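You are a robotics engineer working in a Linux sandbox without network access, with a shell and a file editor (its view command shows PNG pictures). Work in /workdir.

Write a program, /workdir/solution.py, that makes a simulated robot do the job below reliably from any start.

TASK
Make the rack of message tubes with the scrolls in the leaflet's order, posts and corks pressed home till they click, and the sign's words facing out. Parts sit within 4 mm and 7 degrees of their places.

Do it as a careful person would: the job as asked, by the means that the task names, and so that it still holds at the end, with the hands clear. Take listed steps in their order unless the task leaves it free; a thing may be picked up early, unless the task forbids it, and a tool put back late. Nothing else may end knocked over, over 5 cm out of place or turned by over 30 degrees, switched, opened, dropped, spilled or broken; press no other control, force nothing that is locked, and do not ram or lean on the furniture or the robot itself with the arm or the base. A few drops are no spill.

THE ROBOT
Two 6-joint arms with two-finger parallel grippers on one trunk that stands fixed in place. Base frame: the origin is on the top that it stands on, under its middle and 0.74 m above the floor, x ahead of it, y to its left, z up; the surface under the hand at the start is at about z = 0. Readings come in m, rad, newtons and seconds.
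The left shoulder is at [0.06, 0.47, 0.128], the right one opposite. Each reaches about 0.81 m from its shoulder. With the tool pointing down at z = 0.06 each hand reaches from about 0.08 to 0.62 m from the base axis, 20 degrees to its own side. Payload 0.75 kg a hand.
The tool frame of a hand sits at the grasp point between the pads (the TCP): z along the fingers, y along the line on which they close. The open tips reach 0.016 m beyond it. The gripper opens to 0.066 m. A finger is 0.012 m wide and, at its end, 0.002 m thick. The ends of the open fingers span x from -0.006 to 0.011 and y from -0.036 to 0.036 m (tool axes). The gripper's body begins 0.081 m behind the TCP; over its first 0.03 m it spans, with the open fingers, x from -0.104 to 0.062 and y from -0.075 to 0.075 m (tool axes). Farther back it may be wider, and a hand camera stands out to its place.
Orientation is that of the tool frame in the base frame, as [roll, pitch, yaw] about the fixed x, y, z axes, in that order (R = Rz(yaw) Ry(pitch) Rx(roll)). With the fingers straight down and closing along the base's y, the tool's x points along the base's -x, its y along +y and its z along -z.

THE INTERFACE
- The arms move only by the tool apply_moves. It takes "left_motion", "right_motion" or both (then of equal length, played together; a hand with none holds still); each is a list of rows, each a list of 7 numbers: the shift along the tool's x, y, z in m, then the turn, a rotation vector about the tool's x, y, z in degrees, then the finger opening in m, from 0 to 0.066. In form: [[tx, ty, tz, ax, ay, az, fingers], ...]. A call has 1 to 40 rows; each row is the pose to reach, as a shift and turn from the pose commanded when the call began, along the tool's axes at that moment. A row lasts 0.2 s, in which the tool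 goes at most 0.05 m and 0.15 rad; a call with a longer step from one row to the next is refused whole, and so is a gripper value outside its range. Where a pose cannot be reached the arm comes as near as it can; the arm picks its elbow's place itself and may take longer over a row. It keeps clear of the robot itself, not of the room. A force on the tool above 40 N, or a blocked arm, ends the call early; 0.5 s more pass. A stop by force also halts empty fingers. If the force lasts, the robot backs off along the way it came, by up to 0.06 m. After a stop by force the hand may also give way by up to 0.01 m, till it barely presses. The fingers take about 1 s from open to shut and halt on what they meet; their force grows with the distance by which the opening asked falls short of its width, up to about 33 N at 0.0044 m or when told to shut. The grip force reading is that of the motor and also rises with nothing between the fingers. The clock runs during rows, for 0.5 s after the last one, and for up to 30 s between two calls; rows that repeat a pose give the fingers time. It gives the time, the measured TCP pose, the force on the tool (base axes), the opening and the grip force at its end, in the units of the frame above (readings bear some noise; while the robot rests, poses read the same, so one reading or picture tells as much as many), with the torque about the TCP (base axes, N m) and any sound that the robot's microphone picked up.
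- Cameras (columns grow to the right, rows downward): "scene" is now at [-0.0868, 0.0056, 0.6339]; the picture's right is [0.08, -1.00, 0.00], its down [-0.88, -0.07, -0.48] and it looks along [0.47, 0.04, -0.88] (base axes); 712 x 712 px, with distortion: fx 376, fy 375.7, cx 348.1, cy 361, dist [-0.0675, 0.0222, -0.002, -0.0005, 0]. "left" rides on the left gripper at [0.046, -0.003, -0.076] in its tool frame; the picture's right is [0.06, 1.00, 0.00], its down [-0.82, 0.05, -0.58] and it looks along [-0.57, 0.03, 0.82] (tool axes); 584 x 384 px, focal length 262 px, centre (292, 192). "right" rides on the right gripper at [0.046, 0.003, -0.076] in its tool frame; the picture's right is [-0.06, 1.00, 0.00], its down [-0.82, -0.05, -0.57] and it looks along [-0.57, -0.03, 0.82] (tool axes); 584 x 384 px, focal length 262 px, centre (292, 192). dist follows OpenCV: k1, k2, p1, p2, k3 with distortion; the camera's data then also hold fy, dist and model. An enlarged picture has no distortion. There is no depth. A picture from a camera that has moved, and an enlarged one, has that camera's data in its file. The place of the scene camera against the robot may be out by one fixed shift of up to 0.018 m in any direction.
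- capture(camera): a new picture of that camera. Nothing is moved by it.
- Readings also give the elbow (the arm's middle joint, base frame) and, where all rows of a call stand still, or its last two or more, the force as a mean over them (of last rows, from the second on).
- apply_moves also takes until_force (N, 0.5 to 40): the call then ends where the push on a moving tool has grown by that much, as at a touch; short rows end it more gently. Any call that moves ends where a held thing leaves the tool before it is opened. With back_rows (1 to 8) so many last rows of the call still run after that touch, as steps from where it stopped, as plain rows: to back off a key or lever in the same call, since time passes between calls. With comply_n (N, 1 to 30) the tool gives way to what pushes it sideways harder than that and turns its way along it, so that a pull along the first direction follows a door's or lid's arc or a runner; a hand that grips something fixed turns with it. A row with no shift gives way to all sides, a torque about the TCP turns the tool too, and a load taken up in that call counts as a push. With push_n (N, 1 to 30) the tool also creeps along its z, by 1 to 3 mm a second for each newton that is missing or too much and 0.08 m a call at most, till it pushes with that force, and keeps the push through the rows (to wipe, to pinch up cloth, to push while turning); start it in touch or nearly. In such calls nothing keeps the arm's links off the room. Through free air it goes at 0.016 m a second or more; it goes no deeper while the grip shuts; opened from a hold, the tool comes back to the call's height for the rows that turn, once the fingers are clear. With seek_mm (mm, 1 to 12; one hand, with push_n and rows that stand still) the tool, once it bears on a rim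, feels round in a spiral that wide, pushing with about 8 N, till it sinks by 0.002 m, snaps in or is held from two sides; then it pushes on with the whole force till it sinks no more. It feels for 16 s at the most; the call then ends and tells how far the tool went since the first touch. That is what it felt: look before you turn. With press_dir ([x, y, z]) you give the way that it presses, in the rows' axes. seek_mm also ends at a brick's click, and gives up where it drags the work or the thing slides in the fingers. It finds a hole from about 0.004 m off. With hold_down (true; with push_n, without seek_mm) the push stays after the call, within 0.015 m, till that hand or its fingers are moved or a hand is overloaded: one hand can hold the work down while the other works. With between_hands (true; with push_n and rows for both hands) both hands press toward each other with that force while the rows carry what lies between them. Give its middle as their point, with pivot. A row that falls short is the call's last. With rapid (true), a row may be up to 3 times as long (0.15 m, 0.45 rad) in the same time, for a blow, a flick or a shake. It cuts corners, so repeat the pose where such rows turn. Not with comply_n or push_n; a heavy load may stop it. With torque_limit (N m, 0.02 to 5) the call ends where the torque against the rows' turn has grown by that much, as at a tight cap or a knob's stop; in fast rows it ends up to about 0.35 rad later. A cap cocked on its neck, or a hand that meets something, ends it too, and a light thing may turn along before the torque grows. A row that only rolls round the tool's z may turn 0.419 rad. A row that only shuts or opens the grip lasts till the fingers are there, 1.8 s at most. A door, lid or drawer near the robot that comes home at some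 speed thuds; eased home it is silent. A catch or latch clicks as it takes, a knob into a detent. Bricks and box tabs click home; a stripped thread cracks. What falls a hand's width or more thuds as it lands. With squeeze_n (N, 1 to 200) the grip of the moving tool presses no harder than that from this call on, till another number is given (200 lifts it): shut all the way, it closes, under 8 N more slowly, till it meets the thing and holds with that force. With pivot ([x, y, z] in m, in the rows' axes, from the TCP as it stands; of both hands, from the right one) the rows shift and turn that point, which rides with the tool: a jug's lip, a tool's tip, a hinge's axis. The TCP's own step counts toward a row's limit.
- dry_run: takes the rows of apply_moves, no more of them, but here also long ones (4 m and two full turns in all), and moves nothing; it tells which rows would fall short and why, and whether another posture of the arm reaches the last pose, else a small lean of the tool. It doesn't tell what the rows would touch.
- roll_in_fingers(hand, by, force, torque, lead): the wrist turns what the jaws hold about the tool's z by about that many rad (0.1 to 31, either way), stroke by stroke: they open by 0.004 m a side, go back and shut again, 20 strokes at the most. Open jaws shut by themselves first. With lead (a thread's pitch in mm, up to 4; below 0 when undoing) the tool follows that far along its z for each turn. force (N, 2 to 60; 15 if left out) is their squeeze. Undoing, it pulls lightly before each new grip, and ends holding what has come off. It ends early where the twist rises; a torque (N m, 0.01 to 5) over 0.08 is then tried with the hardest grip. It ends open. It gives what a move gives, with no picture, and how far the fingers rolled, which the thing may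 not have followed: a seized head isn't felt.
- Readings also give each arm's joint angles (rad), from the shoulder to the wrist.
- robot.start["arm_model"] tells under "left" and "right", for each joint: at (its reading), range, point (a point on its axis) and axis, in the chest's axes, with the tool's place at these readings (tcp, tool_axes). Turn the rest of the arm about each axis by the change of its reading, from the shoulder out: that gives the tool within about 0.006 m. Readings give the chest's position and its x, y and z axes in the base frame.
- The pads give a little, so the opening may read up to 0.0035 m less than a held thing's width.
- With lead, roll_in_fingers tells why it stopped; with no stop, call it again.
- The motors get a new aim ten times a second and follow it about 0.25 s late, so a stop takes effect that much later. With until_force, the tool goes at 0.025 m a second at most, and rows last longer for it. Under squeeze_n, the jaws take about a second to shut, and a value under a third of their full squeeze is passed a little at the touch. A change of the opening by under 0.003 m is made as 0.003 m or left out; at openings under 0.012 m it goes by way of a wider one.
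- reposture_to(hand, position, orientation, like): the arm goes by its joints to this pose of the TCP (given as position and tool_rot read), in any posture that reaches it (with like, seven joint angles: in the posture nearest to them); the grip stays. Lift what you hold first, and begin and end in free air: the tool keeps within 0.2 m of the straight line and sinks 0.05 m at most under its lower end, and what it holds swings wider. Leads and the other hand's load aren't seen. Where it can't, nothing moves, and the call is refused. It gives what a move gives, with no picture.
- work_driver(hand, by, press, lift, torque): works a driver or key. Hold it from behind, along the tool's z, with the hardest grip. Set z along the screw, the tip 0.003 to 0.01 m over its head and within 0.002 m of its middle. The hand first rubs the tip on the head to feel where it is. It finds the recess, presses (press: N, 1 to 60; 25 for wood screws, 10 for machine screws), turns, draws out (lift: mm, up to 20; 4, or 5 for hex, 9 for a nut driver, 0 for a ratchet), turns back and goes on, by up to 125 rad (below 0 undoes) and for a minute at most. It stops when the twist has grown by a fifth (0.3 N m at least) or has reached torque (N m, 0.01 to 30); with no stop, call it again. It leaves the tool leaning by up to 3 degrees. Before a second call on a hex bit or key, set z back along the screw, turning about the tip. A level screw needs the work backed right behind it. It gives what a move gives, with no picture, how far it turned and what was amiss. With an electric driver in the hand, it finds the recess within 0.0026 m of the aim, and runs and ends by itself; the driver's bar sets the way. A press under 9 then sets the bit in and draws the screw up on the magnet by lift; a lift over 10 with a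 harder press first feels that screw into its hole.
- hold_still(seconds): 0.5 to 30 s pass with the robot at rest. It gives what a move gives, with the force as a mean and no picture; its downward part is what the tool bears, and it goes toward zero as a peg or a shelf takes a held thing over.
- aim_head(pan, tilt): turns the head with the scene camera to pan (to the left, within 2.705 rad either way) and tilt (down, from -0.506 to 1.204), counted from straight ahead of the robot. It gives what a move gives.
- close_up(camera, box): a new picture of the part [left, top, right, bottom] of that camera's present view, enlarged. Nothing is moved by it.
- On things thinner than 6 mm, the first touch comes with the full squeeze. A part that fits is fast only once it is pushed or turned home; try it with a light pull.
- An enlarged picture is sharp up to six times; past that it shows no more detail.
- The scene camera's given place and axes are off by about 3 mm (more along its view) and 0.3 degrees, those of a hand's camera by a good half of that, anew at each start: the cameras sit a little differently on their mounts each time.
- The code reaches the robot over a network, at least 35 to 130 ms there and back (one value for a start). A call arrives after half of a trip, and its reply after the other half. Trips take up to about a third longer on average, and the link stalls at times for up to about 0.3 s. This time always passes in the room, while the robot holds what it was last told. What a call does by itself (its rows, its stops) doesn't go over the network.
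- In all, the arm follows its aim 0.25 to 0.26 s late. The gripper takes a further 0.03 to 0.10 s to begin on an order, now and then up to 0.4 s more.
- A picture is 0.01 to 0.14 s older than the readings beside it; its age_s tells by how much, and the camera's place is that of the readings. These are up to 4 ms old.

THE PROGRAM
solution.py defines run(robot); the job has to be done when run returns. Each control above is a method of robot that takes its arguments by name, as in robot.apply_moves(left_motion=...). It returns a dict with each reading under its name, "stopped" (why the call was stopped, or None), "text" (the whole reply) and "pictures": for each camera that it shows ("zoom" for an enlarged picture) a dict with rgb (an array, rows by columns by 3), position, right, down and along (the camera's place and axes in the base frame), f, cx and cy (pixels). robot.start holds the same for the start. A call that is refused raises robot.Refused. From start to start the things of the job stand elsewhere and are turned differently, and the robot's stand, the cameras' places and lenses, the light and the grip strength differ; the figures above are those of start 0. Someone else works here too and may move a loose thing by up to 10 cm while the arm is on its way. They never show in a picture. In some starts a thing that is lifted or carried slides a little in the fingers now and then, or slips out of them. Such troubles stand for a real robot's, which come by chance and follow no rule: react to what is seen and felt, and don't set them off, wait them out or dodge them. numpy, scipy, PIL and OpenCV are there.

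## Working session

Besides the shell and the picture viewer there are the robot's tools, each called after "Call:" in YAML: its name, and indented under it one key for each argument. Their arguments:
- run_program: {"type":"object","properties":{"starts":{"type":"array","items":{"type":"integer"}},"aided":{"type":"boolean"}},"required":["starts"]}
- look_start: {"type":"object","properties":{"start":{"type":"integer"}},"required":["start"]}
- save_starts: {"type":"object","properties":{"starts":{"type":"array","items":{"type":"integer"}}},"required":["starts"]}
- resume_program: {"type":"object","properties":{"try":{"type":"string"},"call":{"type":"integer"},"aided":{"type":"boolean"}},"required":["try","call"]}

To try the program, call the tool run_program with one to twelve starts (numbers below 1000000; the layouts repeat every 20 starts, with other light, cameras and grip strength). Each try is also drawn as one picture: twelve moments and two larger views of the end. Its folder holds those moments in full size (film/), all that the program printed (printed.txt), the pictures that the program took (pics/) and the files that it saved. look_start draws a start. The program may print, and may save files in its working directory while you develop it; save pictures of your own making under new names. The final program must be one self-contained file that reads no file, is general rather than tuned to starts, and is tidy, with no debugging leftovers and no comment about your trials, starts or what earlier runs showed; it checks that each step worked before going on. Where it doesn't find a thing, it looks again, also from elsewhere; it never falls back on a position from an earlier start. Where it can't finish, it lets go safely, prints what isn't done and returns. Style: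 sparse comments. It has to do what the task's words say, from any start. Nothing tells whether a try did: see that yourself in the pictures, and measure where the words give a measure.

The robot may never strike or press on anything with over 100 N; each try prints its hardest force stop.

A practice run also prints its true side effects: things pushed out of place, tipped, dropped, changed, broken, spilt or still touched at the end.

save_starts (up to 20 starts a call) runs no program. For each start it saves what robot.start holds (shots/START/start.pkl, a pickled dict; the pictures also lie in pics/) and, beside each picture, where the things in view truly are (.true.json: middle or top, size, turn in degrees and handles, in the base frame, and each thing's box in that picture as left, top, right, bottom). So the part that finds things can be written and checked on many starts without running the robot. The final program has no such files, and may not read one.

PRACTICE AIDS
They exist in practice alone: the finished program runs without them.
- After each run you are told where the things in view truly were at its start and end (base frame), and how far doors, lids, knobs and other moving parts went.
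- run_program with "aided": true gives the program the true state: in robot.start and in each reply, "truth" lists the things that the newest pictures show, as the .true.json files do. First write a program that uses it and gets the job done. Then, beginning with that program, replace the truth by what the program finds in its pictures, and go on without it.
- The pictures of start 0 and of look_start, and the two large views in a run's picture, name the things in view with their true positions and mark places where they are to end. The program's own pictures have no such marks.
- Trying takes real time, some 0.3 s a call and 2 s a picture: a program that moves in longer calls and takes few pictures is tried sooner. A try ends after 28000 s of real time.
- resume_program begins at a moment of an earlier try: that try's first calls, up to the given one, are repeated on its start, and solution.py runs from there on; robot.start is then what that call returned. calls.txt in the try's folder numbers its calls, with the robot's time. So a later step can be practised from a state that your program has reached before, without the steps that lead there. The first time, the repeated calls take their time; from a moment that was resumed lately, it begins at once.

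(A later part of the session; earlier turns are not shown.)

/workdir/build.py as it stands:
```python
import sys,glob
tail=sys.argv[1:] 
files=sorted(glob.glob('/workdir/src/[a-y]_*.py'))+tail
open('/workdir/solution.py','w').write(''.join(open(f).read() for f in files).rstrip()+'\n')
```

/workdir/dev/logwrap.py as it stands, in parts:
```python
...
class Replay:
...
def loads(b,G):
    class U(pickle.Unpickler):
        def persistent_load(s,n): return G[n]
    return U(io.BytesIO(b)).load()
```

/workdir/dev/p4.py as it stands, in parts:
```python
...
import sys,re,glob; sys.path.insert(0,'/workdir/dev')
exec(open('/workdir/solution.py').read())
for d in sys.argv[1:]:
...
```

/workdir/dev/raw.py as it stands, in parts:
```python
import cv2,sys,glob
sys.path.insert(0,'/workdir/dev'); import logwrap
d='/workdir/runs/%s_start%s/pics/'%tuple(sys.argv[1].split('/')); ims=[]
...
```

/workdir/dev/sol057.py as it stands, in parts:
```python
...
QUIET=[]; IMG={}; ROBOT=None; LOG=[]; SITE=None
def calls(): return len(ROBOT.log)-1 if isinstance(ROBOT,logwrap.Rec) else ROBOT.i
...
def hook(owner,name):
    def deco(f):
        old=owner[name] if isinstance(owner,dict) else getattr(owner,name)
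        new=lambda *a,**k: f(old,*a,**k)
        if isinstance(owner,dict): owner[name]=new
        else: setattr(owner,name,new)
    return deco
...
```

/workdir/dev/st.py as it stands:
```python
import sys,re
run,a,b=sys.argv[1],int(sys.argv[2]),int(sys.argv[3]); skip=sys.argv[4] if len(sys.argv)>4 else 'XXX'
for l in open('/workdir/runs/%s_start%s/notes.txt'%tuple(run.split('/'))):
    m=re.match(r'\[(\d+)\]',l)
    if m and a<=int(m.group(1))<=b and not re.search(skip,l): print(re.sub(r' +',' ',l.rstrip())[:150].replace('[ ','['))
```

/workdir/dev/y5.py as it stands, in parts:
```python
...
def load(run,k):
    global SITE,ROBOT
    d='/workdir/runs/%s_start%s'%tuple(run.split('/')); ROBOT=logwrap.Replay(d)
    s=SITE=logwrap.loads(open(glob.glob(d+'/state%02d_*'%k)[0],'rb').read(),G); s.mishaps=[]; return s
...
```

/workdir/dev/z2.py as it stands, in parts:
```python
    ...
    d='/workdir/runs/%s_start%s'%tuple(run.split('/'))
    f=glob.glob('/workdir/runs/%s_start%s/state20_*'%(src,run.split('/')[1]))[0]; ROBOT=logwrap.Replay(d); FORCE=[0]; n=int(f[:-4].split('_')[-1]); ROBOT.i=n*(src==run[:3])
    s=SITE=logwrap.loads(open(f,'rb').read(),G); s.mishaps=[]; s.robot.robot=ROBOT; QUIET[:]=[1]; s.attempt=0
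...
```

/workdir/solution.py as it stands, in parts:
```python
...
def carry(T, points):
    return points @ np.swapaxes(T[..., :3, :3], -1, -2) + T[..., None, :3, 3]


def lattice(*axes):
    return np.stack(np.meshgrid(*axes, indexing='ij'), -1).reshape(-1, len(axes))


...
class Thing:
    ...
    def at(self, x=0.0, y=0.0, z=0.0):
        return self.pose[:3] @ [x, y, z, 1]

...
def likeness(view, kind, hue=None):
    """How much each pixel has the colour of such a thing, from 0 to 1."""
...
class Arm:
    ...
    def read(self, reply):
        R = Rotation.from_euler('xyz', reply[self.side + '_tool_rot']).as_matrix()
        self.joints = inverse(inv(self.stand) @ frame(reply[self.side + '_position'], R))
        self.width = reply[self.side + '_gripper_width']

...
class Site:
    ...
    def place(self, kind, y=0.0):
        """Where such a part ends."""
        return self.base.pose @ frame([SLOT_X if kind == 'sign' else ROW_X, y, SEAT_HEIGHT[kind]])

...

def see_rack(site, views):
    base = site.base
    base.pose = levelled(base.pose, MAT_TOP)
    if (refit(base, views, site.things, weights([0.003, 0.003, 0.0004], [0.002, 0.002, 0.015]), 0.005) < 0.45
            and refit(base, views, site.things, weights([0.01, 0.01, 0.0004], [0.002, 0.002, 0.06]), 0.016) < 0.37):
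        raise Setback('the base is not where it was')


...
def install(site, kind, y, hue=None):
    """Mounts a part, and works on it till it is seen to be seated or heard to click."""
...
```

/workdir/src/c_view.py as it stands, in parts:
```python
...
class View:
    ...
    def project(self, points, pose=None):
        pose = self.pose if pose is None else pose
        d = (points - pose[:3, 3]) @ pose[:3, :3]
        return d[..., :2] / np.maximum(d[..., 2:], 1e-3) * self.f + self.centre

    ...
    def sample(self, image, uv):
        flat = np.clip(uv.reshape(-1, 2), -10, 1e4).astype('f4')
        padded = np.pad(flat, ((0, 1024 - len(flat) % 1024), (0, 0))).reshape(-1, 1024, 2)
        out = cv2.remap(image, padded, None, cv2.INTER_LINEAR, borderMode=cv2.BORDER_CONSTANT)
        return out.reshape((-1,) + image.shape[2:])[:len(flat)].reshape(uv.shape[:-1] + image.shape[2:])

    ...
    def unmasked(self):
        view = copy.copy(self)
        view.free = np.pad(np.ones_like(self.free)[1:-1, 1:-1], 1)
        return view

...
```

View /workdir/v/a.png

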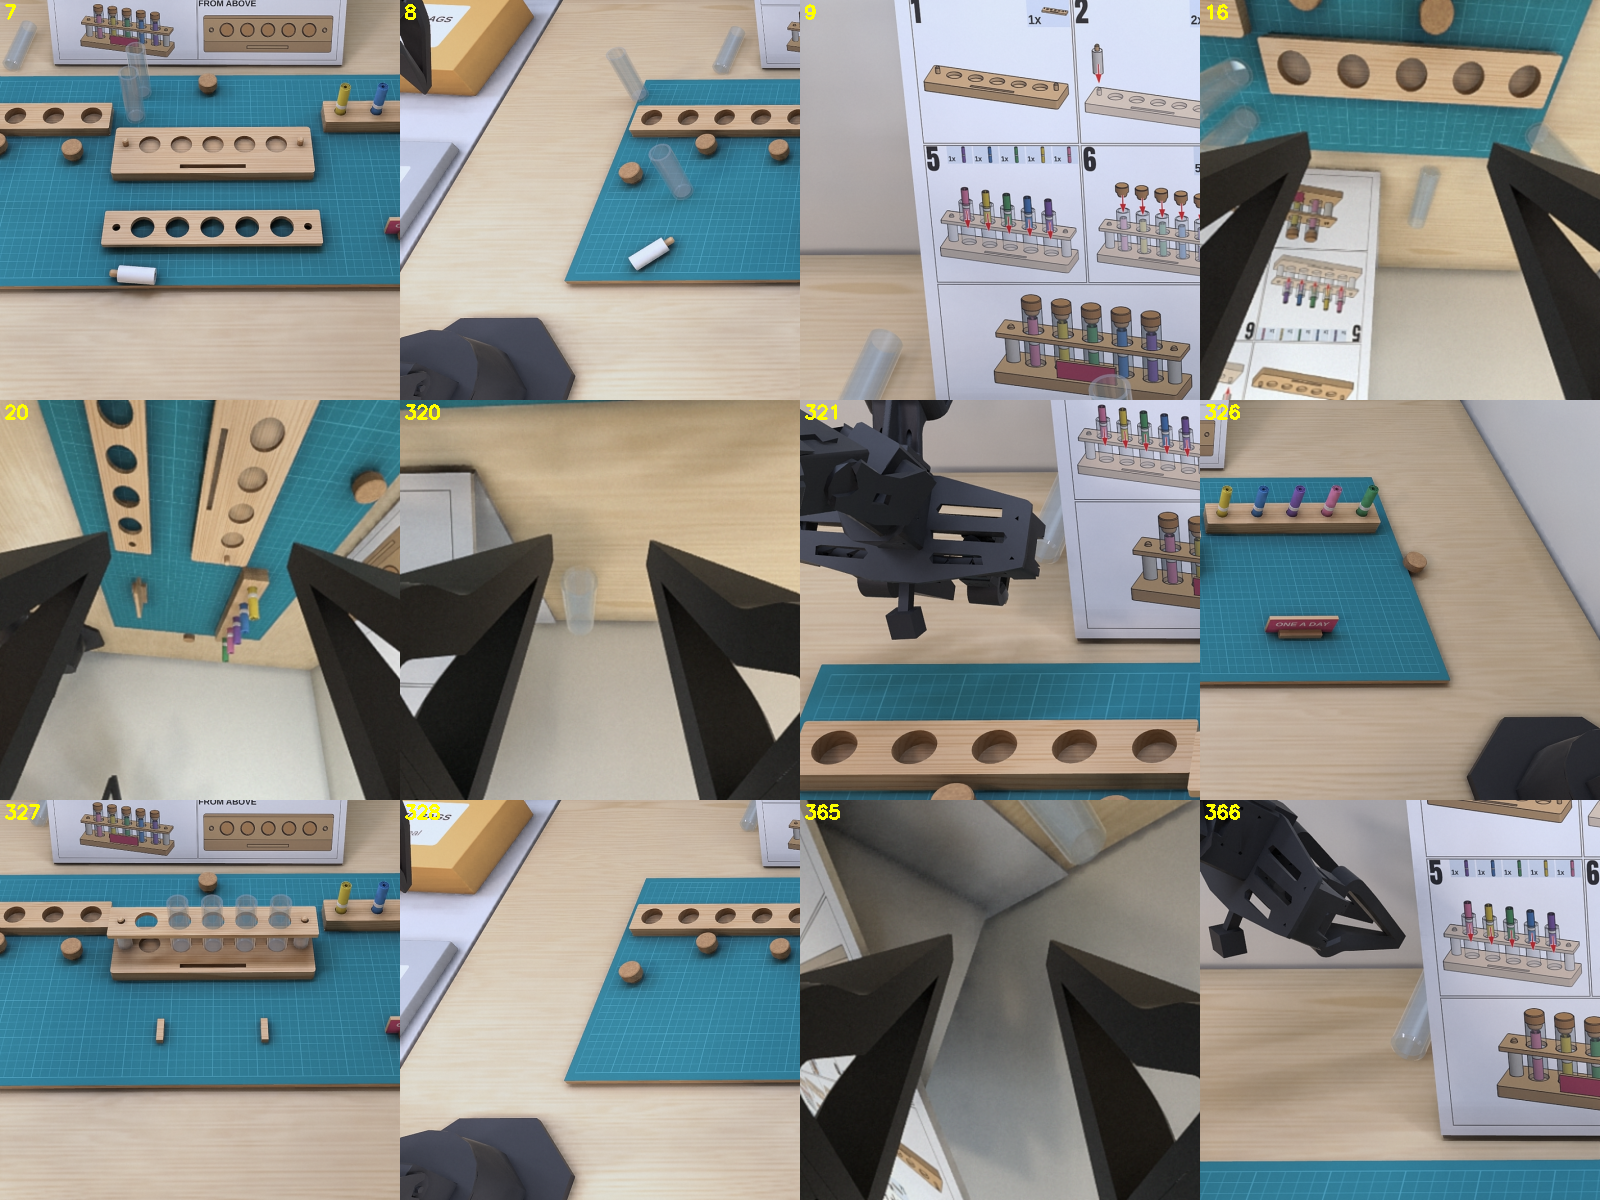

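Call:
save_starts:
  starts: [203]

```text
shots/203: start.pkl, pics/000_scene.true.json, pics/000_right.true.json, pics/000_left.true.json
```

```bash
cd /workdir; python3 - <<'E'
import json,glob
for f in sorted(glob.glob('shots/203/pics/*scene*.true.json')):
    d=json.load(open(f))
    for t in (d if isinstance(d,list) else d.get('things',d)): print(t)
E
```

```text
{'name': 'rack top plate', 'centre': [0.27, 0.015, 0.021], 'size': [0.25, 0.044, 0.006], 'yaw': -90.0, 'tilt': 0, 'foot_top_z': [0.018, 0.024], 'box': [274, 405, 416, 429]}
{'name': 'message tube', 'centre': [0.491, 0.413, 0.053], 'size': [0.026, 0.024, 0.085], 'yaw': 81.0, 'tilt': 0, 'foot_top_z': [0.01, 0.095], 'box': [145, 296, 172, 333]}
{'name': 'pink message scroll', 'centre': [0.437, -0.292, 0.046], 'size': [0.013, 0.013, 0.066], 'yaw': -90.0, 'tilt': 0, 'foot_top_z': [0.013, 0.079], 'box': [493, 326, 507, 347]}
{'name': 'message tube', 'centre': [0.585, 0.303, 0.012], 'size': [0.026, 0.024, 0.085], 'yaw': 84.0, 'tilt': 90, 'foot_top_z': [-0.004, 0.028], 'box': [213, 283, 235, 315]}
{'name': 'yellow message scroll', 'centre': [0.437, -0.151, 0.046], 'size': [0.013, 0.013, 0.066], 'yaw': -90.0, 'tilt': 0, 'foot_top_z': [0.013, 0.079], 'box': [424, 325, 435, 346]}
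{'name': 'message tube', 'centre': [0.325, 0.308, 0.053], 'size': [0.026, 0.024, 0.085], 'yaw': -26.0, 'tilt': 0, 'foot_top_z': [0.01, 0.095], 'box': [171, 360, 200, 398]}
{'name': 'green message scroll', 'centre': [0.437, -0.339, 0.046], 'size': [0.013, 0.013, 0.066], 'yaw': -90.0, 'tilt': 0, 'foot_top_z': [0.013, 0.079], 'box': [516, 327, 531, 348]}
{'name': 'message tube', 'centre': [0.49, 0.114, 0.053], 'size': [0.026, 0.024, 0.085], 'yaw': -2.0, 'tilt': 0, 'foot_top_z': [0.01, 0.095], 'box': [291, 297, 307, 334]}
{'name': 'blue message scroll', 'centre': [0.437, -0.198, 0.046], 'size': [0.013, 0.013, 0.066], 'yaw': -90.0, 'tilt': 0, 'foot_top_z': [0.013, 0.079], 'box': [448, 325, 459, 347]}
{'name': 'message tube', 'centre': [0.447, 0.119, 0.053], 'size': [0.026, 0.024, 0.085], 'yaw': -109.0, 'tilt': 0, 'foot_top_z': [0.01, 0.095], 'box': [286, 312, 303, 350]}
{'name': 'purple message scroll', 'centre': [0.437, -0.245, 0.046], 'size': [0.013, 0.013, 0.066], 'yaw': -90.0, 'tilt': 0, 'foot_top_z': [0.013, 0.079], 'box': [471, 326, 483, 347]}
{'name': 'rack sign', 'centre': [0.27, -0.225, 0.025], 'size': [0.08, 0.005, 0.03], 'yaw': -90.0, 'tilt': 0, 'foot_top_z': [0.01, 0.04], 'box': [454, 411, 503, 423]}
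{'name': 'rack post', 'centre': [0.214, 0.102, 0.019], 'size': [0.018, 0.018, 0.05], 'yaw': -5.0, 'tilt': 90, 'foot_top_z': [0.008, 0.03], 'box': [279, 440, 308, 453]}
{'name': 'rack post', 'centre': [0.238, 0.318, 0.019], 'size': [0.018, 0.018, 0.05], 'yaw': -140.0, 'tilt': 90, 'foot_top_z': [0.008, 0.03], 'box': [158, 421, 188, 443]}
{'name': 'cork stopper', 'centre': [0.346, 0.376, 0.021], 'size': [0.026, 0.025, 0.021], 'yaw': -38.0, 'tilt': 0, 'foot_top_z': [0.01, 0.031], 'box': [152, 372, 167, 387]}
{'name': 'cork stopper', 'centre': [0.392, 0.29, 0.021], 'size': [0.026, 0.025, 0.021], 'yaw': 95.0, 'tilt': 0, 'foot_top_z': [0.01, 0.031], 'box': [202, 354, 216, 369]}
```

```bash
cd /workdir; cp -r src src_bak_059; cp solution.py dev/sol059.py; python3 build.py dev/devtail.py; ls dev
```

```text
__pycache__
c1.py
c2.py
c3.py
c4.py
cache.py
col.py
core.py
corkcases.pkl
devtail.py
drawtail.py
ed.py
fin.py
hand.py
handposes.pkl
idle.py
io_.py
kin.py
lib.py
logwrap.py
looks.pkl
looptail.py
looptail2.py
looptail3.py
mosaics.pkl
mouth.pkl
msg.py
p1.py
p2.py
p3.py
p4.py
pics.py
pitch.py
pk.py
pushtail.py
raw.py
rd.py
resume.old
rt.py
rt2.py
see.py
sg.py
sg2.py
signtail.py
site1.pkl
slide.py
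sol024.py
sol027.py
sol035.py
sol037.py
sol041.py
sol042.py
sol043.py
sol044.py
sol057.py
sol059.py
sol_keep.py
st.py
summ.py
t1.py
t10.py
t11.py
t12.py
t2.py
t3.py
t4.py
t5.py
t5b.py
t6.py
t7.py
t8.py
t9.py
tr.py
trunk.py
u1.py
u10.py
u11.py
u2.py
u3.py
u4.py
u5.py
u6.py
u7.py
u8.py
u9.py
w1.py
w10.py
w11.py
w12.py
w13.py
w14.py
w15.py
w2.py
w3.py
w4.py
w5.py
w6.py
w7.py
w8.py
w9.py
x1.py
x2.py
x3.py
x4.py
x5.py
x6.py
y1.py
y2.py
y3.py
y4.py
y5.py
y6.py
z1.py
z2.py
z3.py
z4.py
```

Call:
run_program:
  starts: [202,203]
  aided: true

```text
start 202: the program ran to its end; ended at 1025 s after 715 calls; force stops 0; side effects: none; picture: runs/061_start202/film.png
truly, at the start (base frame, m): rack top plate middle [0.27, 0.015, 0.021], turned -90.0 degrees; message tube middle [0.393, 0.255, 0.053], turned 24.0 degrees; pink message scroll middle [0.437, -0.292, 0.046], turned -90.0 degrees; message tube middle [0.493, 0.249, 0.053], turned 39.0 degrees; yellow message scroll middle [0.437, -0.151, 0.046], turned -90.0 degrees; message tube middle [0.379, 0.465, 0.012], turned -1.0 degrees; green message scroll middle [0.437, -0.339, 0.046], turned -90.0 degrees; message tube middle [0.497, 0.142, 0.053], turned -62.0 degrees; blue message scroll middle [0.437, -0.198, 0.046], turned -90.0 degrees; message tube middle [0.483, -0.015, 0.053], turned -2.0 degrees; purple message scroll middle [0.437, -0.245, 0.046], turned -90.0 degrees; rack sign middle [0.27, -0.225, 0.025], turned -90.0 degrees; rack post middle [0.217, -0.036, 0.019], turned -6.0 degrees; rack post middle [0.192, 0.014, 0.014], turned -150.0 degrees; cork stopper middle [0.51, 0.402, 0.021], turned 40.0 degrees; cork stopper middle [0.386, 0.334, 0.021], turned 17.0 degrees
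truly, at the end (base frame, m): rack top plate middle [0.389, 0.015, 0.069], turned -90.0 degrees; message tube middle [0.389, 0.015, 0.063], turned -6.0 degrees; pink message scroll middle [0.389, 0.095, 0.057], turned 46.0 degrees; message tube middle [0.389, -0.026, 0.063], turned -2.0 degrees; yellow message scroll middle [0.388, 0.057, 0.057], turned -63.0 degrees; message tube middle [0.388, 0.094, 0.063], turned -172.0 degrees; green message scroll middle [0.388, 0.015, 0.057], turned -56.0 degrees; message tube middle [0.388, 0.055, 0.063], turned -94.0 degrees; blue message scroll middle [0.389, -0.026, 0.057], turned -49.0 degrees; message tube middle [0.388, -0.065, 0.063], turned -3.0 degrees; purple message scroll middle [0.387, -0.067, 0.057], turned -92.0 degrees; rack sign middle [0.354, 0.015, 0.035], turned -90.0 degrees; rack post middle [0.389, 0.124, 0.051], turned -96.0 degrees; rack post middle [0.388, -0.096, 0.051], turned 134.0 degrees; cork stopper middle [0.389, -0.026, 0.107], turned 98.0 degrees; cork stopper middle [0.388, 0.055, 0.107], turned -34.0 degrees

start 203: the program ran to its end; ended at 1022 s after 726 calls; force stops 0; side effects: none; picture: runs/061_start203/film.png
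truly, at the start (base frame, m): rack top plate middle [0.27, 0.015, 0.021], turned -90.0 degrees; message tube middle [0.491, 0.413, 0.053], turned 81.0 degrees; pink message scroll middle [0.437, -0.292, 0.046], turned -90.0 degrees; message tube middle [0.585, 0.303, 0.012], turned 84.0 degrees; yellow message scroll middle [0.437, -0.151, 0.046], turned -90.0 degrees; message tube middle [0.325, 0.308, 0.053], turned -26.0 degrees; green message scroll middle [0.437, -0.339, 0.046], turned -90.0 degrees; message tube middle [0.49, 0.114, 0.053], turned -2.0 degrees; blue message scroll middle [0.437, -0.198, 0.046], turned -90.0 degrees; message tube middle [0.447, 0.119, 0.053], turned -109.0 degrees; purple message scroll middle [0.437, -0.245, 0.046], turned -90.0 degrees; rack sign middle [0.27, -0.225, 0.025], turned -90.0 degrees; rack post middle [0.214, 0.102, 0.019], turned -5.0 degrees; rack post middle [0.238, 0.318, 0.019], turned -140.0 degrees; cork stopper middle [0.346, 0.376, 0.021], turned -38.0 degrees; cork stopper middle [0.392, 0.29, 0.021], turned 95.0 degrees
truly, at the end (base frame, m): rack top plate middle [0.39, 0.014, 0.069], turned -90.0 degrees; message tube middle [0.389, 0.014, 0.063], turned 31.0 degrees; pink message scroll middle [0.389, 0.096, 0.057], turned 61.0 degrees; message tube middle [0.389, 0.054, 0.063], turned -42.0 degrees; yellow message scroll middle [0.39, 0.054, 0.057], turned -59.0 degrees; message tube middle [0.388, -0.066, 0.063], turned -57.0 degrees; green message scroll middle [0.392, 0.014, 0.057], turned -46.0 degrees; message tube middle [0.388, 0.095, 0.063], turned -23.0 degrees; blue message scroll middle [0.39, -0.027, 0.057], turned -47.0 degrees; message tube middle [0.388, -0.026, 0.063],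 turned -131.0 degrees; purple message scroll middle [0.39, -0.067, 0.057], turned -79.0 degrees; rack sign middle [0.355, 0.015, 0.035], turned -90.0 degrees; rack post middle [0.389, 0.125, 0.051], turned -95.0 degrees; rack post middle [0.389, -0.095, 0.051], turned 64.0 degrees; cork stopper middle [0.388, 0.095, 0.107], turned -58.0 degrees; cork stopper middle [0.389, 0.014, 0.107], turned 38.0 degrees
setback: no tube is to be seen
```

```bash
cd /workdir; d=runs/059_start202; ls $d/pics | grep png | awk -F_ '$1>725 && $1<830' | tr '\n' ' '; echo; cat $d/pics/784_zoom.json | head -c 700; echo; awk '$1>640 && $1<740' $d/calls.txt | awk '{printf "%s:%s:%s ", $1,$2,substr($4,1,3)}'; echo; python3 dev/st.py 061/202 670 720 'xxx' | cut -c1-200
```

```text
727_right.png 728_zoom.png 744_right.png 745_zoom.png 748_right.png 759_right.png 767_right.png 768_zoom.png 784_right.png 785_zoom.png 787_right.png 788_zoom.png 790_right.png 791_zoom.png 793_right.png 794_zoom.png 796_right.png 797_zoom.png 805_right.png 806_zoom.png 812_zoom.png 813_zoom.png 814_zoom.png 815_zoom.png 818_left.png 821_left.png 824_left.png 827_left.png 

641:923.4:clo 642:924.9:app 643:925.7:app 644:926.7:app 645:929.8:app 646:937.1:app 647:939.6:app 648:939.7:cap 649:939.9:clo 650:941.0:app 651:942.6:app 652:943.4:app 653:944.5:app 654:947.5:app 655:951.1:app 656:954.0:app 657:954.1:cap 658:954.3:clo 659:955.8:app 660:956.6:app 661:957.7:app 662:960.5:app 663:965.9:app 664:968.4:app 665:968.5:cap 666:968.7:clo 667:970.0:app 668:971.2:app 669:972.0:app 670:973.2:app 671:976.3:app 672:979.1:app 673:980.4:app 674:980.5:cap 675:980.7:clo 676:983.4:app 677:985.8:app 678:988.3:app 679:989.1:app 680:991.7:app 681:992.5:app 682:993.4:app 683:994.2:app 684:995.1:app 685:995.9:app 686:997.0:app 687:997.8:app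 688:998.8:app 689:1000.2:app 690:1000.4:cap 691:1000.5:clo 692:1002.2:app 693:1003.3:app 694:1003.4:cap 695:1004.7:app 696:1007.2:app 697:1008.0:app 698:1009.0:app 699:1010.0:app 700:1010.9:app 701:1012.1:app 702:1013.3:app 703:1015.4:app 704:1017.6:app 705:1017.7:cap 706:1018.8:app 707:1020.0:app 708:1020.9:app 709:1021.9:app 710:1024.9:app 711:1027.4:app 712:1030.4:app 713:1030.5:cap 714:1030.7:clo 715:1033.3:app 716:1035.8:app 717:1038.2:app 718:1039.0:app 719:1041.2:app 720:1042.5:app 721:1043.8:app 722:1044.8:app 723:1045.7:app 724:1046.5:app 725:1047.3:app 726:1048.1:app 727:1049.5:app 728:1050.3:app 729:1050.4:cap 730:1050.6:clo 731:1051.7:app 732:1051.8:cap 733:1052.0:clo 734:1053.2:app 735:1053.3:cap 736:1053.5:clo 737:1054.7:app 738:1054.8:cap 739:1055.0:clo 
[670] fit sign r7 [-0.1 -0.6 -0.2 0.6 1.6 -3.7] 0.907
[673] sink 1 [-0.5 0. -0.1 -1.4 -1.7 -2.5] push 0.7 snap
[674] grip 0 4
[679] fit sign r4 [-1. 1.4 0.4 1.6 -2.1 8.1] 0.681
[679] fit sign r12 [0.1 0. 0.4 -2.9 -7.1 0. ] 0.68
[679] fit base r5 [0.2 0.1 0.3 -0.3 0.9 0.7] 0.566
[679] ENTER sign right tilt 10
[680] peck [0.7 -0.2 -0.2 1. -5.1 -7.7] push 0.8
[681] peck [1.5 -0.7 -0. 2.6 -1.9 -5.6] push 1.0
[682] peck [0.6 -0.1 0.4 -3.8 -3.2 -6.3] push -1.4
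[683] sink 1 [0.1 -0.7 -0.3 -3.8 -5.3 -0.6] push 1.3 snap
[683] ENTERED 1
[688] grip 0 4.3
[692] sink 4 [-1.2 -1.7 0.5 -4.3 1.6 5.3] push 3.8 snap
[693] grip 0 4
[696] fit base r5 [-1.2 -4. 0.3 0.1 0.4 5.3] 0.588
[699] fit base r5 [1.8 2.4 0.1 0.3 -0.6 -7.8] 0.582
[702] fit base r5 [-0. 0.3 0.2 0.2 -0.9 -0.7] 0.592
[703] grip 12.5 13
[705] LETGO sign [2.3 5.9 23.6]
[707] grip 12.5 13
[710] fit base r5 [0.1 0.1 0. -0.2 1.1 -0.4] 0.579
[710] INSPECT sign 1 0.109
[710] RECOVER
[712] grip 21 20.9cat: runs/059_start202/pics/784_zoom.json: No such file or directory
```

```bash
cd /workdir; python3 - <<'E'
import cv2,numpy as np
d='runs/059_start202/pics/'
a=[cv2.imread(d+n) for n in ('759_right.png','767_right.png','784_right.png')]
b=[cv2.imread(d+n) for n in ('768_zoom.png','785_zoom.png','788_zoom.png')]
a=[cv2.resize(x[20:280,160:420],(520,520),interpolation=cv2.INTER_CUBIC) for x in a]
b=[cv2.resize(x,(520,520),interpolation=cv2.INTER_AREA) for x in b]
cv2.imwrite('v/a.png',np.vstack([np.hstack(a),np.hstack(b)]))
E
```

```text
(no output)
```

View /workdir/v/a.png

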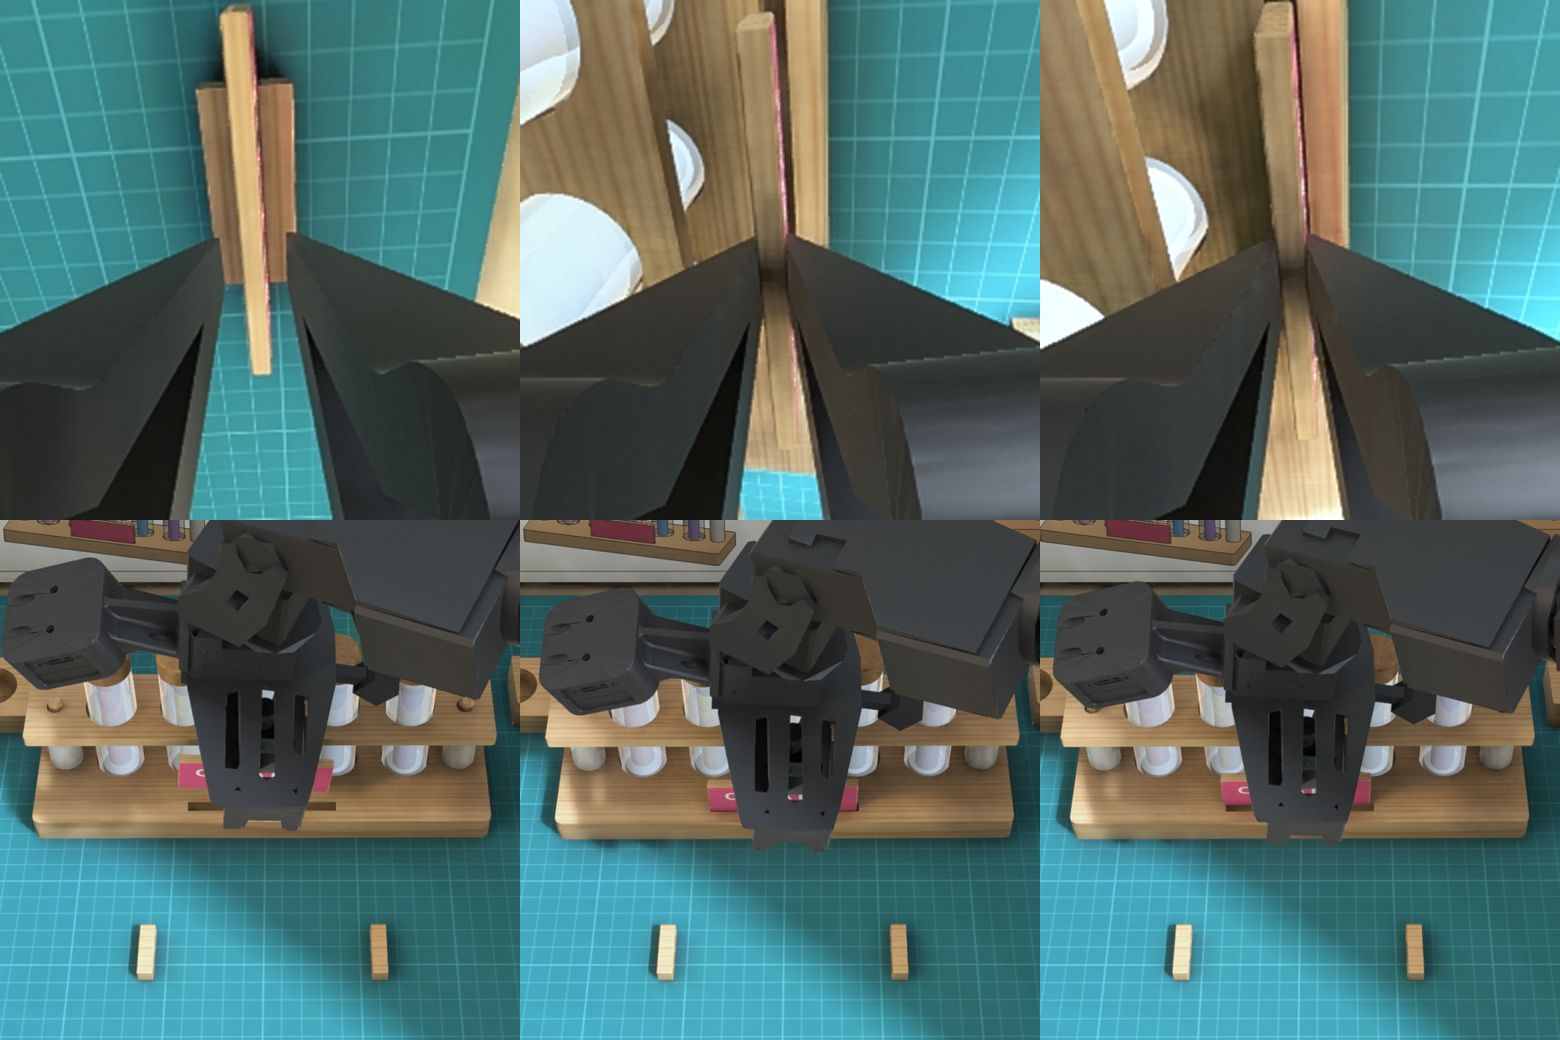

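```bash
cd /workdir; for d in runs/0[3-6]*; do [ -f $d/printed.txt ] && cat $d/printed.txt | sed "s#^#$(basename $d) #"; done | grep -i setback | sed -E 's/^[^ ]+ //; s/[0-9]+(\.[0-9]+)?/N/g' | cut -c1-110 | sort | uniq -c | sort -rn | head -50; ls runs | grep -c "^0[3-6]"; for d in runs/0[3-6]*; do grep -il "left the\|slip\|fingers" $d/printed.txt 2>/dev/null; done | tr '\n' ' '; cat dev/logwrap.py; cat src/c_view.py | grep -n "def \|class "
```

```text
     15 setback: the cork is not where it was
      9 setback: row N steps farther than a row can; nothing moved
      8 setback: the tube can't be gripped as it is needed
      8 setback: the cork didn't go into its tube
      8 setback: stopped in row N (left hand): the held thing left the tool; the commanded pose is now the measured on
      7 setback: the post is not where it was
      5 setback: the tube is not where it was
      5 setback: the tube is held the wrong way round
      5 setback: the sign didn't go into its slot
      5 setback: the fingers missed the sign
      5 setback: no sign is to be seen
      5 setback: no room for the right hand with the sign
      4 setback: stopped in row N (right hand): the held thing left the tool; the commanded pose is now the measured o
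      3 setback: no tube is to be seen
      2 setback: the fingers met something above the scroll
      2 setback: the base is not where it was
      2 setback: no room for the left hand with the sign
      2 setback: no cork is to be seen
      2 not done: too many setbacks; still to mount: N x tube, N x scroll, N x cork, N x sign
      2 not done: too many setbacks; still to mount: N x sign
      1 setback: the sign is not where it was
      1 setback: the sign has left its place
      1 setback: the post can't be gripped as it is needed
      1 setback: the fingers met something above the sign
      1 setback: the fingers met something above the post
      1 setback: the cork has left its place
      1 setback: no room for the right hand with the cork
      1 not done: too many setbacks; still to mount: N x post, N x plate, N x tube, N x scroll, N x cork, N x sign
      1 not done: too many setbacks; still to mount: N x cork, N x sign
107
runs/035_start75/printed.txt runs/035_start76/printed.txt runs/037_start65/printed.txt runs/040_start67/printed.txt runs/041_start67/printed.txt runs/043_start83/printed.txt runs/043_start90/printed.txt runs/044_start65/printed.txt runs/044_start67/printed.txt runs/044_start83/printed.txt runs/044_start88/printed.txt runs/049_start95/printed.txt runs/049_start98/printed.txt runs/058_start120/printed.txt import pickle,glob,cv2,numpy as np
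class Rec:
    def __init__(s,robot):
        s.r=robot; s.start=robot.start; s.Refused=robot.Refused; s.log=[('start',{},s.strip(robot.start))]; s.truth=robot.start.get('truth')
    def strip(s,r):
        return {a:(b if a!='pictures' else {c:{x:y for x,y in p.items() if x!='rgb'} for c,p in b.items()}) for a,b in r.items() if a!='truth' or r['pictures']}
    def __getattr__(s,n):
        def f(**k):
            r=getattr(s.r,n)(**k); s.log.append((n,k,s.strip(r))); s.truth=r.get('truth'); return r
        return f
    def save(s): pickle.dump(s.log,open('log.pkl','wb'))
class Done(Exception): pass
class Replay:
    class Refused(Exception): pass
    def __init__(s,d,stop=None):
        s.d=d; s.log=pickle.load(open(d+'/log.pkl','rb')); s.i=0; s.stop=stop; s.num=dict(zip([i for i,l in enumerate(s.log) if l[2]['pictures']],sorted({int(f.split('/')[-1].split('_')[0]) for f in glob.glob(d+'/pics/*.png')}))); s.start=s.get(0); s.truth=s.start.get('truth')
    def get(s,i):
        r=dict(s.log[i][2]); r['pictures']={c:dict(p,rgb=cv2.imread('%s/pics/%03d_%s.png'%(s.d,s.num[i],c))[:,:,::-1].copy()) for c,p in r['pictures'].items()}
        return r
    def __getattr__(s,n):
        def f(**k):
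            s.i+=1
            if s.i>=len(s.log) or s.i==s.stop or s.log[s.i][0]!=n: raise Done((s.i,n))
            r=s.get(s.i); s.truth=r.get('truth',s.truth); return r
        return f
    def save(s): pass
def draw(v,P,col=(255,0,0),img=None,k=1):
    img=cv2.resize(v.rgb,None,fx=k,fy=k,interpolation=cv2.INTER_CUBIC) if img is None else img
    for u in (v.project(P[:,:3])+.5)*k-.5:
        if abs(u).max()<5000: cv2.circle(img,tuple((u*8).astype(int)),6,col,-1,cv2.LINE_AA,3)
    return img
def show(ims,cols,name='/workdir/v/a.png'):
    h=max(i.shape[0] for i in ims);w=max(i.shape[1] for i in ims)
    W=np.zeros((h*((len(ims)+cols-1)//cols),w*cols,3),'u1')
    for k,i in enumerate(ims): W[k//cols*h:k//cols*h+i.shape[0],k%cols*w:k%cols*w+i.shape[1]]=i
    cv2.imwrite(name,W[:,:,::-1])
import io
def dumps(obj,G):
    class P(pickle.Pickler):
        def persistent_id(s,o):
            if isinstance(o,type) and G.get(o.__name__) is o and o.__name__ in ('Site','Thing','Arm','View','Space','Link'): return o.__name__
        def reducer_override(s,o):
            if type(o).__name__ in ('Site','Thing','Arm','View','Space','Link'): return _new,(type(o),),o.__dict__
            return NotImplemented
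    f=io.BytesIO(); P(f).dump(obj); return f.getvalue()
def _new(c): return c.__new__(c)
def loads(b,G):
    class U(pickle.Unpickler):
        def persistent_load(s,n): return G[n]
    return U(io.BytesIO(b)).load()
7:def stated_pose(picture):
12:def stitch(pictures, f):
28:def summit(score, weight):
38:class View:
39:    def __init__(self, picture, pose):
53:    def eye(self):
56:    def project(self, points, pose=None):
61:    def rays(self, uv):
64:    def sample(self, image, uv):
70:    def blot(self, mask, points):
76:    def unmasked(self):
81:    def sees(self, points):
84:    def across(self, edges):
90:    def profiles(self, edges, reach, colour=None):
106:    def find_edges(self, edges, reach, colour=None):
112:    def find_grid(self, reach):
128:    def shows_mat(self, points, things):
132:    def mat_border(self, things):
143:    def match_mat(self, covariance, things):
151:        def cells(xy):
172:    def miscount(self, things):
180:    def locate(self, covariance, things, border_reaches=()):
185:        def misfit(x):
208:def mat_grid():
```

```bash
cd /workdir; nproc; cat > dev/f1.py <<'E'
import sys,glob; sys.path.insert(0,'/workdir/dev')
exec(open('/workdir/solution.py').read())
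def heights(view,pose,ys):
    z=np.arange(-0.01,0.045,0.0005)
    return view.sample(likeness(view,'sign'),view.project(carry(pose,lattice([-0.0025],ys,z)))).reshape(len(ys),-1).sum(1)*0.5
OUT=[]
@hook(G,'see_rack')
def _(old,site,views):
    old(site,views)
    for a in site.arms:
        if a.held and a.held.kind=='sign':
            OUT.append('[%d] z%.1f %s'%(calls(),(a.held.at()[2]-site.place('sign')[2,3])*1e3,heights(views[-1].unmasked(),a.held.pose,[-0.036,-0.033,0.033,0.036]).round().astype(int)))
for d in sys.argv[1:]:
    f=glob.glob(d+'/state20_*')
    if not f: continue
    ROBOT=logwrap.Replay(d); ROBOT.i=int(f[0][:-4].split('_')[-1]); QUIET[:]=[1]; OUT[:]=[]
    s=SITE=logwrap.loads(open(f[0],'rb').read(),G); s.robot.robot=ROBOT
    try: install(s,'sign',0.0)
    except BaseException as e: OUT.append(repr(e))
    print(d[-12:],' '.join(OUT),flush=True)
E
ls -d runs/05[78]* runs/061* | xargs -P4 -n3 python3 dev/f1.py; sed -n 38,83p src/c_view.py
```

```text
2
057_start133 [852] z24.8 [ 0  0 30 29] [872] z-0.2 [ 0  0 25 25] [875] z0.5 [ 0  0 26 26] [878] z0.0 [ 0  0 26 26]
057_start118 [601] z27.5 [30 30 30 30] [617] z-0.1 [25 25 24 24] [620] z-0.4 [25 25 24 25] [623] z2.0 [27 27 28 27] [626] z0.9 [26 27 26 26]
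057_start109 [705] z27.7 [ 0  0 29 29] [713] z26.9 [ 0  2 29 29] [722] z27.3 [ 0  4 29 29] [731] z26.8 [ 1  1 29 29] [752] z0.2 [13  0 24 24] [755] z0.3 [ 1  9 24 24] [758] z0.5 [ 0 10 24 24]
058_start124 [628] z25.2 [29 30 30 30] [636] z29.2 [30 30 30 30] [644] z27.2 [30  3 30 30] [662] z1.8 [20  0 26 26] [665] z3.3 [ 7  0 29 29] [668] z1.0 [24  0 26 26] [671] z1.1 [12  0 27 26]
057_start119 [600] z27.6 [30  0 30 30] [618] z0.5 [ 0  0 25 25] [621] z0.4 [ 0  0 25 25] [624] z0.5 [ 3  0 25 25]
057_start149 [713] z27.5 [ 0  0 29 29] [721] z28.4 [ 0  0 29 29] [738] z-0.8 [ 0  7 24 24] [741] z2.4 [ 0  6 29 29] [744] z-1.0 [ 0  3 24 24] [747] z-0.9 [ 0  0 24 24]
057_start116 [735] z25.9 [ 5  0 30 30] [743] z27.8 [ 1  0 31 31] [752] z28.8 [ 0  0 31 31] [767] z0.2 [27 27  0  0] [770] z0.8 [28 28  0  4] [773] z1.0 [27 28  0 24]
058_start125 [668] z27.3 [30 30 30 30] [685] z-0.7 [25 24 25 25] [688] z-0.1 [26 25 26 26] [691] z-0.0 [27 27 26 26]
057_start129 [681] z26.8 [ 0  8 30 30] [700] z-0.3 [11  3 25 24] [703] z-0.1 [ 1 11 25 25] [706] z0.2 [ 0  7 25 25] [709] z0.3 [ 0  8 26 26] [712] z-0.8 [ 0  9 25 24]
058_start120 [669] z25.5 [30 30 30 30] [678] z29.0 [31 31 30 30] [695] z0.1 [25  0 25 25] [698] z-0.4 [25  0 25 25] [701] z0.1 [25  0 25 25]
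057_start117 [634] z27.7 [ 0  0 29 29] [650] z1.1 [ 0  8 25 25] [653] z1.8 [ 0  0 26 25] [656] z2.1 [ 0  0 26 26] [659] z0.1 [ 0  0 24 24] [662] z-0.0 [ 0  0 24 24]
058_start126 [626] z27.6 [ 0  0 30 30] [642] z0.1 [ 0  5 24 24] [645] z-0.0 [ 0  7 24 24] [648] z0.5 [ 0  6 25 25] [651] z0.3 [ 0  5 25 24] [654] z-0.1 [ 0  6 24 24]
058_start128 [759] z25.7 [30 30 30 30] [776] z-0.3 [24 25 25 25] [779] z0.4 [25 25 26 26] [782] z0.1 [25 25 26 26]
058_start169 [653] z26.1 [ 0  0 29 29] [670] z-0.1 [ 0  0 24 24] [673] z-0.1 [ 0  3 24 24] [676] z0.1 [ 0  5 24 24]
058_start140 [648] z25.9 [29  4 29 30] [665] z-0.2 [24 23 24 24] [668] z-0.2 [25 19 25 24] [671] z-0.2 [25  9 25 25] [674] z0.1 [25 22 25 25] [677] z0.2 [25 14 25 25]
061_start202 [679] z27.8 [ 0  4 29 30] [696] z1.0 [ 0 11 25 26] [699] z1.9 [ 0  1 27 27] [702] z2.3 [ 0  0 27 26]
061_start203 [687] z26.9 [ 0  0 30 30] [704] z1.7 [ 0  0 26 26] [707] z2.7 [ 0  0 28 28] [710] z2.2 [ 0  0 27 27] [713] z1.5 [ 0  0 26 26]
058_start153 [662] z27.0 [ 0  0 30 30] [680] z-0.5 [ 0  0 25 24] [683] z0.6 [ 0  0 26 26] [686] z-0.4 [ 4  0 25 25] [689] z-0.7 [ 0  0 25 25] [692] z-0.7 [ 0  0 25 25]
class View:
    def __init__(self, picture, pose):
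        self.pose, self.f, self.rgb = pose, picture['f'], picture['rgb']
        self.centre = np.array([picture['cx'], picture['cy']]) - 0.5
        self.size = np.array(self.rgb.shape[1::-1])
        self.image = cv2.GaussianBlur(self.rgb.astype('f4'), (0, 0), 0.7)
        log = np.log(self.image + 8)
        self.grey = log.mean(2)
        self.warmth = log[..., 0] - log[..., 2]
        self.green = log[..., 1] - (log[..., 0] + log[..., 2]) / 2
        self.teal = np.clip((log[..., 1:].mean(2) - log[..., 0] - 0.15) / 0.2, 0, 1)
        self.free = cv2.erode((self.rgb.max(2) > 0).astype('f4'), np.ones((3, 3)))
        self.tones = self.likeness = None

    @property
    def eye(self):
        return self.pose[:3, 3]

    def project(self, points, pose=None):
        pose = self.pose if pose is None else pose
        d = (points - pose[:3, 3]) @ pose[:3, :3]
        return d[..., :2] / np.maximum(d[..., 2:], 1e-3) * self.f + self.centre

    def rays(self, uv):
        return np.concatenate([(uv - self.centre) / self.f, np.ones(uv.shape[:-1] + (1,))], -1) @ self.pose[:3, :3].T

    def sample(self, image, uv):
        flat = np.clip(uv.reshape(-1, 2), -10, 1e4).astype('f4')
        padded = np.pad(flat, ((0, 1024 - len(flat) % 1024), (0, 0))).reshape(-1, 1024, 2)
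        out = cv2.remap(image, padded, None, cv2.INTER_LINEAR, borderMode=cv2.BORDER_CONSTANT)
        return out.reshape((-1,) + image.shape[2:])[:len(flat)].reshape(uv.shape[:-1] + image.shape[2:])

    def blot(self, mask, points):
        """Clears the outline of the points in the mask."""
        points = points[(points - self.eye) @ self.pose[:3, 2] > 0.01]
        if len(points) > 2:
            cv2.fillConvexPoly(mask, cv2.convexHull(self.project(points).astype('i4')), 0)

    def unmasked(self):
        view = copy.copy(self)
        view.free = np.pad(np.ones_like(self.free)[1:-1, 1:-1], 1)
        return view

    def sees(self, points):
        return self.sample(self.free, self.project(points)) > 0.9
```

```bash
cd /workdir; cat > dev/j1.py <<'E'
import pickle,glob,numpy as np,sys
from numpy.linalg import norm
for d in sorted(glob.glob('/workdir/runs/0[3-6]*')):
    try: log=pickle.load(open(d+'/log.pkl','rb'))
    except Exception: continue
    if not log[0][2].get('truth') or log[0][2]['t']>1: continue
    seen=[]; hands=[]; out=[]
    for i,(n,k,r) in enumerate(log):
        if 'left_position' in r: hands.append((i,np.array(r['left_position']),np.array(r['right_position'])))
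        tr=r.get('truth')
        if not tr: continue
        if isinstance(tr,dict): tr=[t for v in tr.values() for t in v]
        for t in tr:
            if 'centre' not in t: continue
            c=np.array(t['centre'])
            if any(s[0]==t['name'] and norm(s[1]-c)<0.012 for s in seen): 
                for s in seen:
                    if s[0]==t['name'] and norm(s[1]-c)<0.012: s[2]=i
                continue
            near=[h for h in hands if h[0]>i-40 and min(norm(h[1]-c),norm(h[2]-c))<0.05]
            same=[s for s in seen if s[0]==t['name'] and s[3]==t['yaw'] and s[4]==t['tilt'] and norm(s[1]-c)<0.15]
            if i>50 and not near and same: out.append('%s %s->%s tilt%d @%d'%(t['name'][-6:],same[0][1],c,t['tilt'],i))
            seen.append([t['name'],c,i,t['yaw'],t['tilt']])
    if out: print(d[-12:],out)
E
python3 dev/j1.py
```

```text
/035_start68 ['scroll [0.387 0.097 0.163]->[0.387 0.098 0.057] tilt0 @325']
/037_start61 ['topper [0.284 0.373 0.021]->[0.266 0.369 0.021] tilt0 @412']
/037_start64 ['scroll [0.386 0.055 0.165]->[0.385 0.054 0.057] tilt0 @325', 'scroll [ 0.387 -0.066  0.163]->[ 0.385 -0.066  0.057] tilt0 @392']
/038_start73 ['scroll [ 0.387 -0.116  0.164]->[ 0.388 -0.115  0.057] tilt0 @390']
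/043_start89 ['e tube [0.583 0.329 0.012]->[0.642 0.331 0.012] tilt90 @235']
054_start100 ['scroll [0.388 0.054 0.163]->[0.388 0.055 0.057] tilt0 @346']
054_start102 ['scroll [0.386 0.055 0.164]->[0.385 0.054 0.057] tilt0 @360']
054_start107 ['scroll [ 0.388 -0.064  0.165]->[ 0.389 -0.064  0.057] tilt0 @422']
055_start110 ['scroll [ 0.387 -0.066  0.163]->[ 0.389 -0.065  0.057] tilt0 @428']
055_start111 ['scroll [0.389 0.005 0.164]->[0.39  0.004 0.057] tilt0 @350']
055_start112 ['scroll [ 0.388 -0.062  0.163]->[ 0.387 -0.062  0.057] tilt0 @418']
057_start116 ['scroll [0.389 0.006 0.163]->[0.392 0.004 0.057] tilt0 @360']
057_start118 ['scroll [ 0.337 -0.024  0.164]->[ 0.339 -0.023  0.057] tilt0 @372']
058_start124 ['scroll [0.387 0.056 0.166]->[0.385 0.057 0.057] tilt0 @335']
058_start153 ['scroll [0.388 0.007 0.164]->[0.388 0.006 0.057] tilt0 @370']
```

```bash
cd /workdir; sed -i 's/if i>50 and not near and same:/same=[s for s in same if abs(s[1][2]-c[2])<0.012 and c[2]<0.056]\n            if i>20 and same:/' dev/j1.py; python3 dev/j1.py | cut -c1-260
```

```text
/035_start69 ['e tube [0.264 0.303 0.022]->[0.304 0.357 0.022] tilt90 @374']
/037_start61 ['topper [0.284 0.373 0.021]->[0.266 0.369 0.021] tilt0 @412']
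/043_start84 ['k post [ 0.335 -0.165  0.056]->[ 0.387 -0.097  0.051] tilt0 @158']
/043_start85 ['e tube [0.288 0.299 0.046]->[0.296 0.185 0.044] tilt90 @273']
/043_start89 ['e tube [0.583 0.329 0.012]->[0.642 0.331 0.012] tilt90 @235']
/044_start65 ['e tube [0.286 0.299 0.047]->[0.295 0.186 0.045] tilt90 @324']
057_start116 ['k post [0.235 0.164 0.055]->[0.176 0.035 0.045] tilt0 @111', 'k post [0.236 0.165 0.035]->[0.176 0.036 0.025] tilt0 @121']
```

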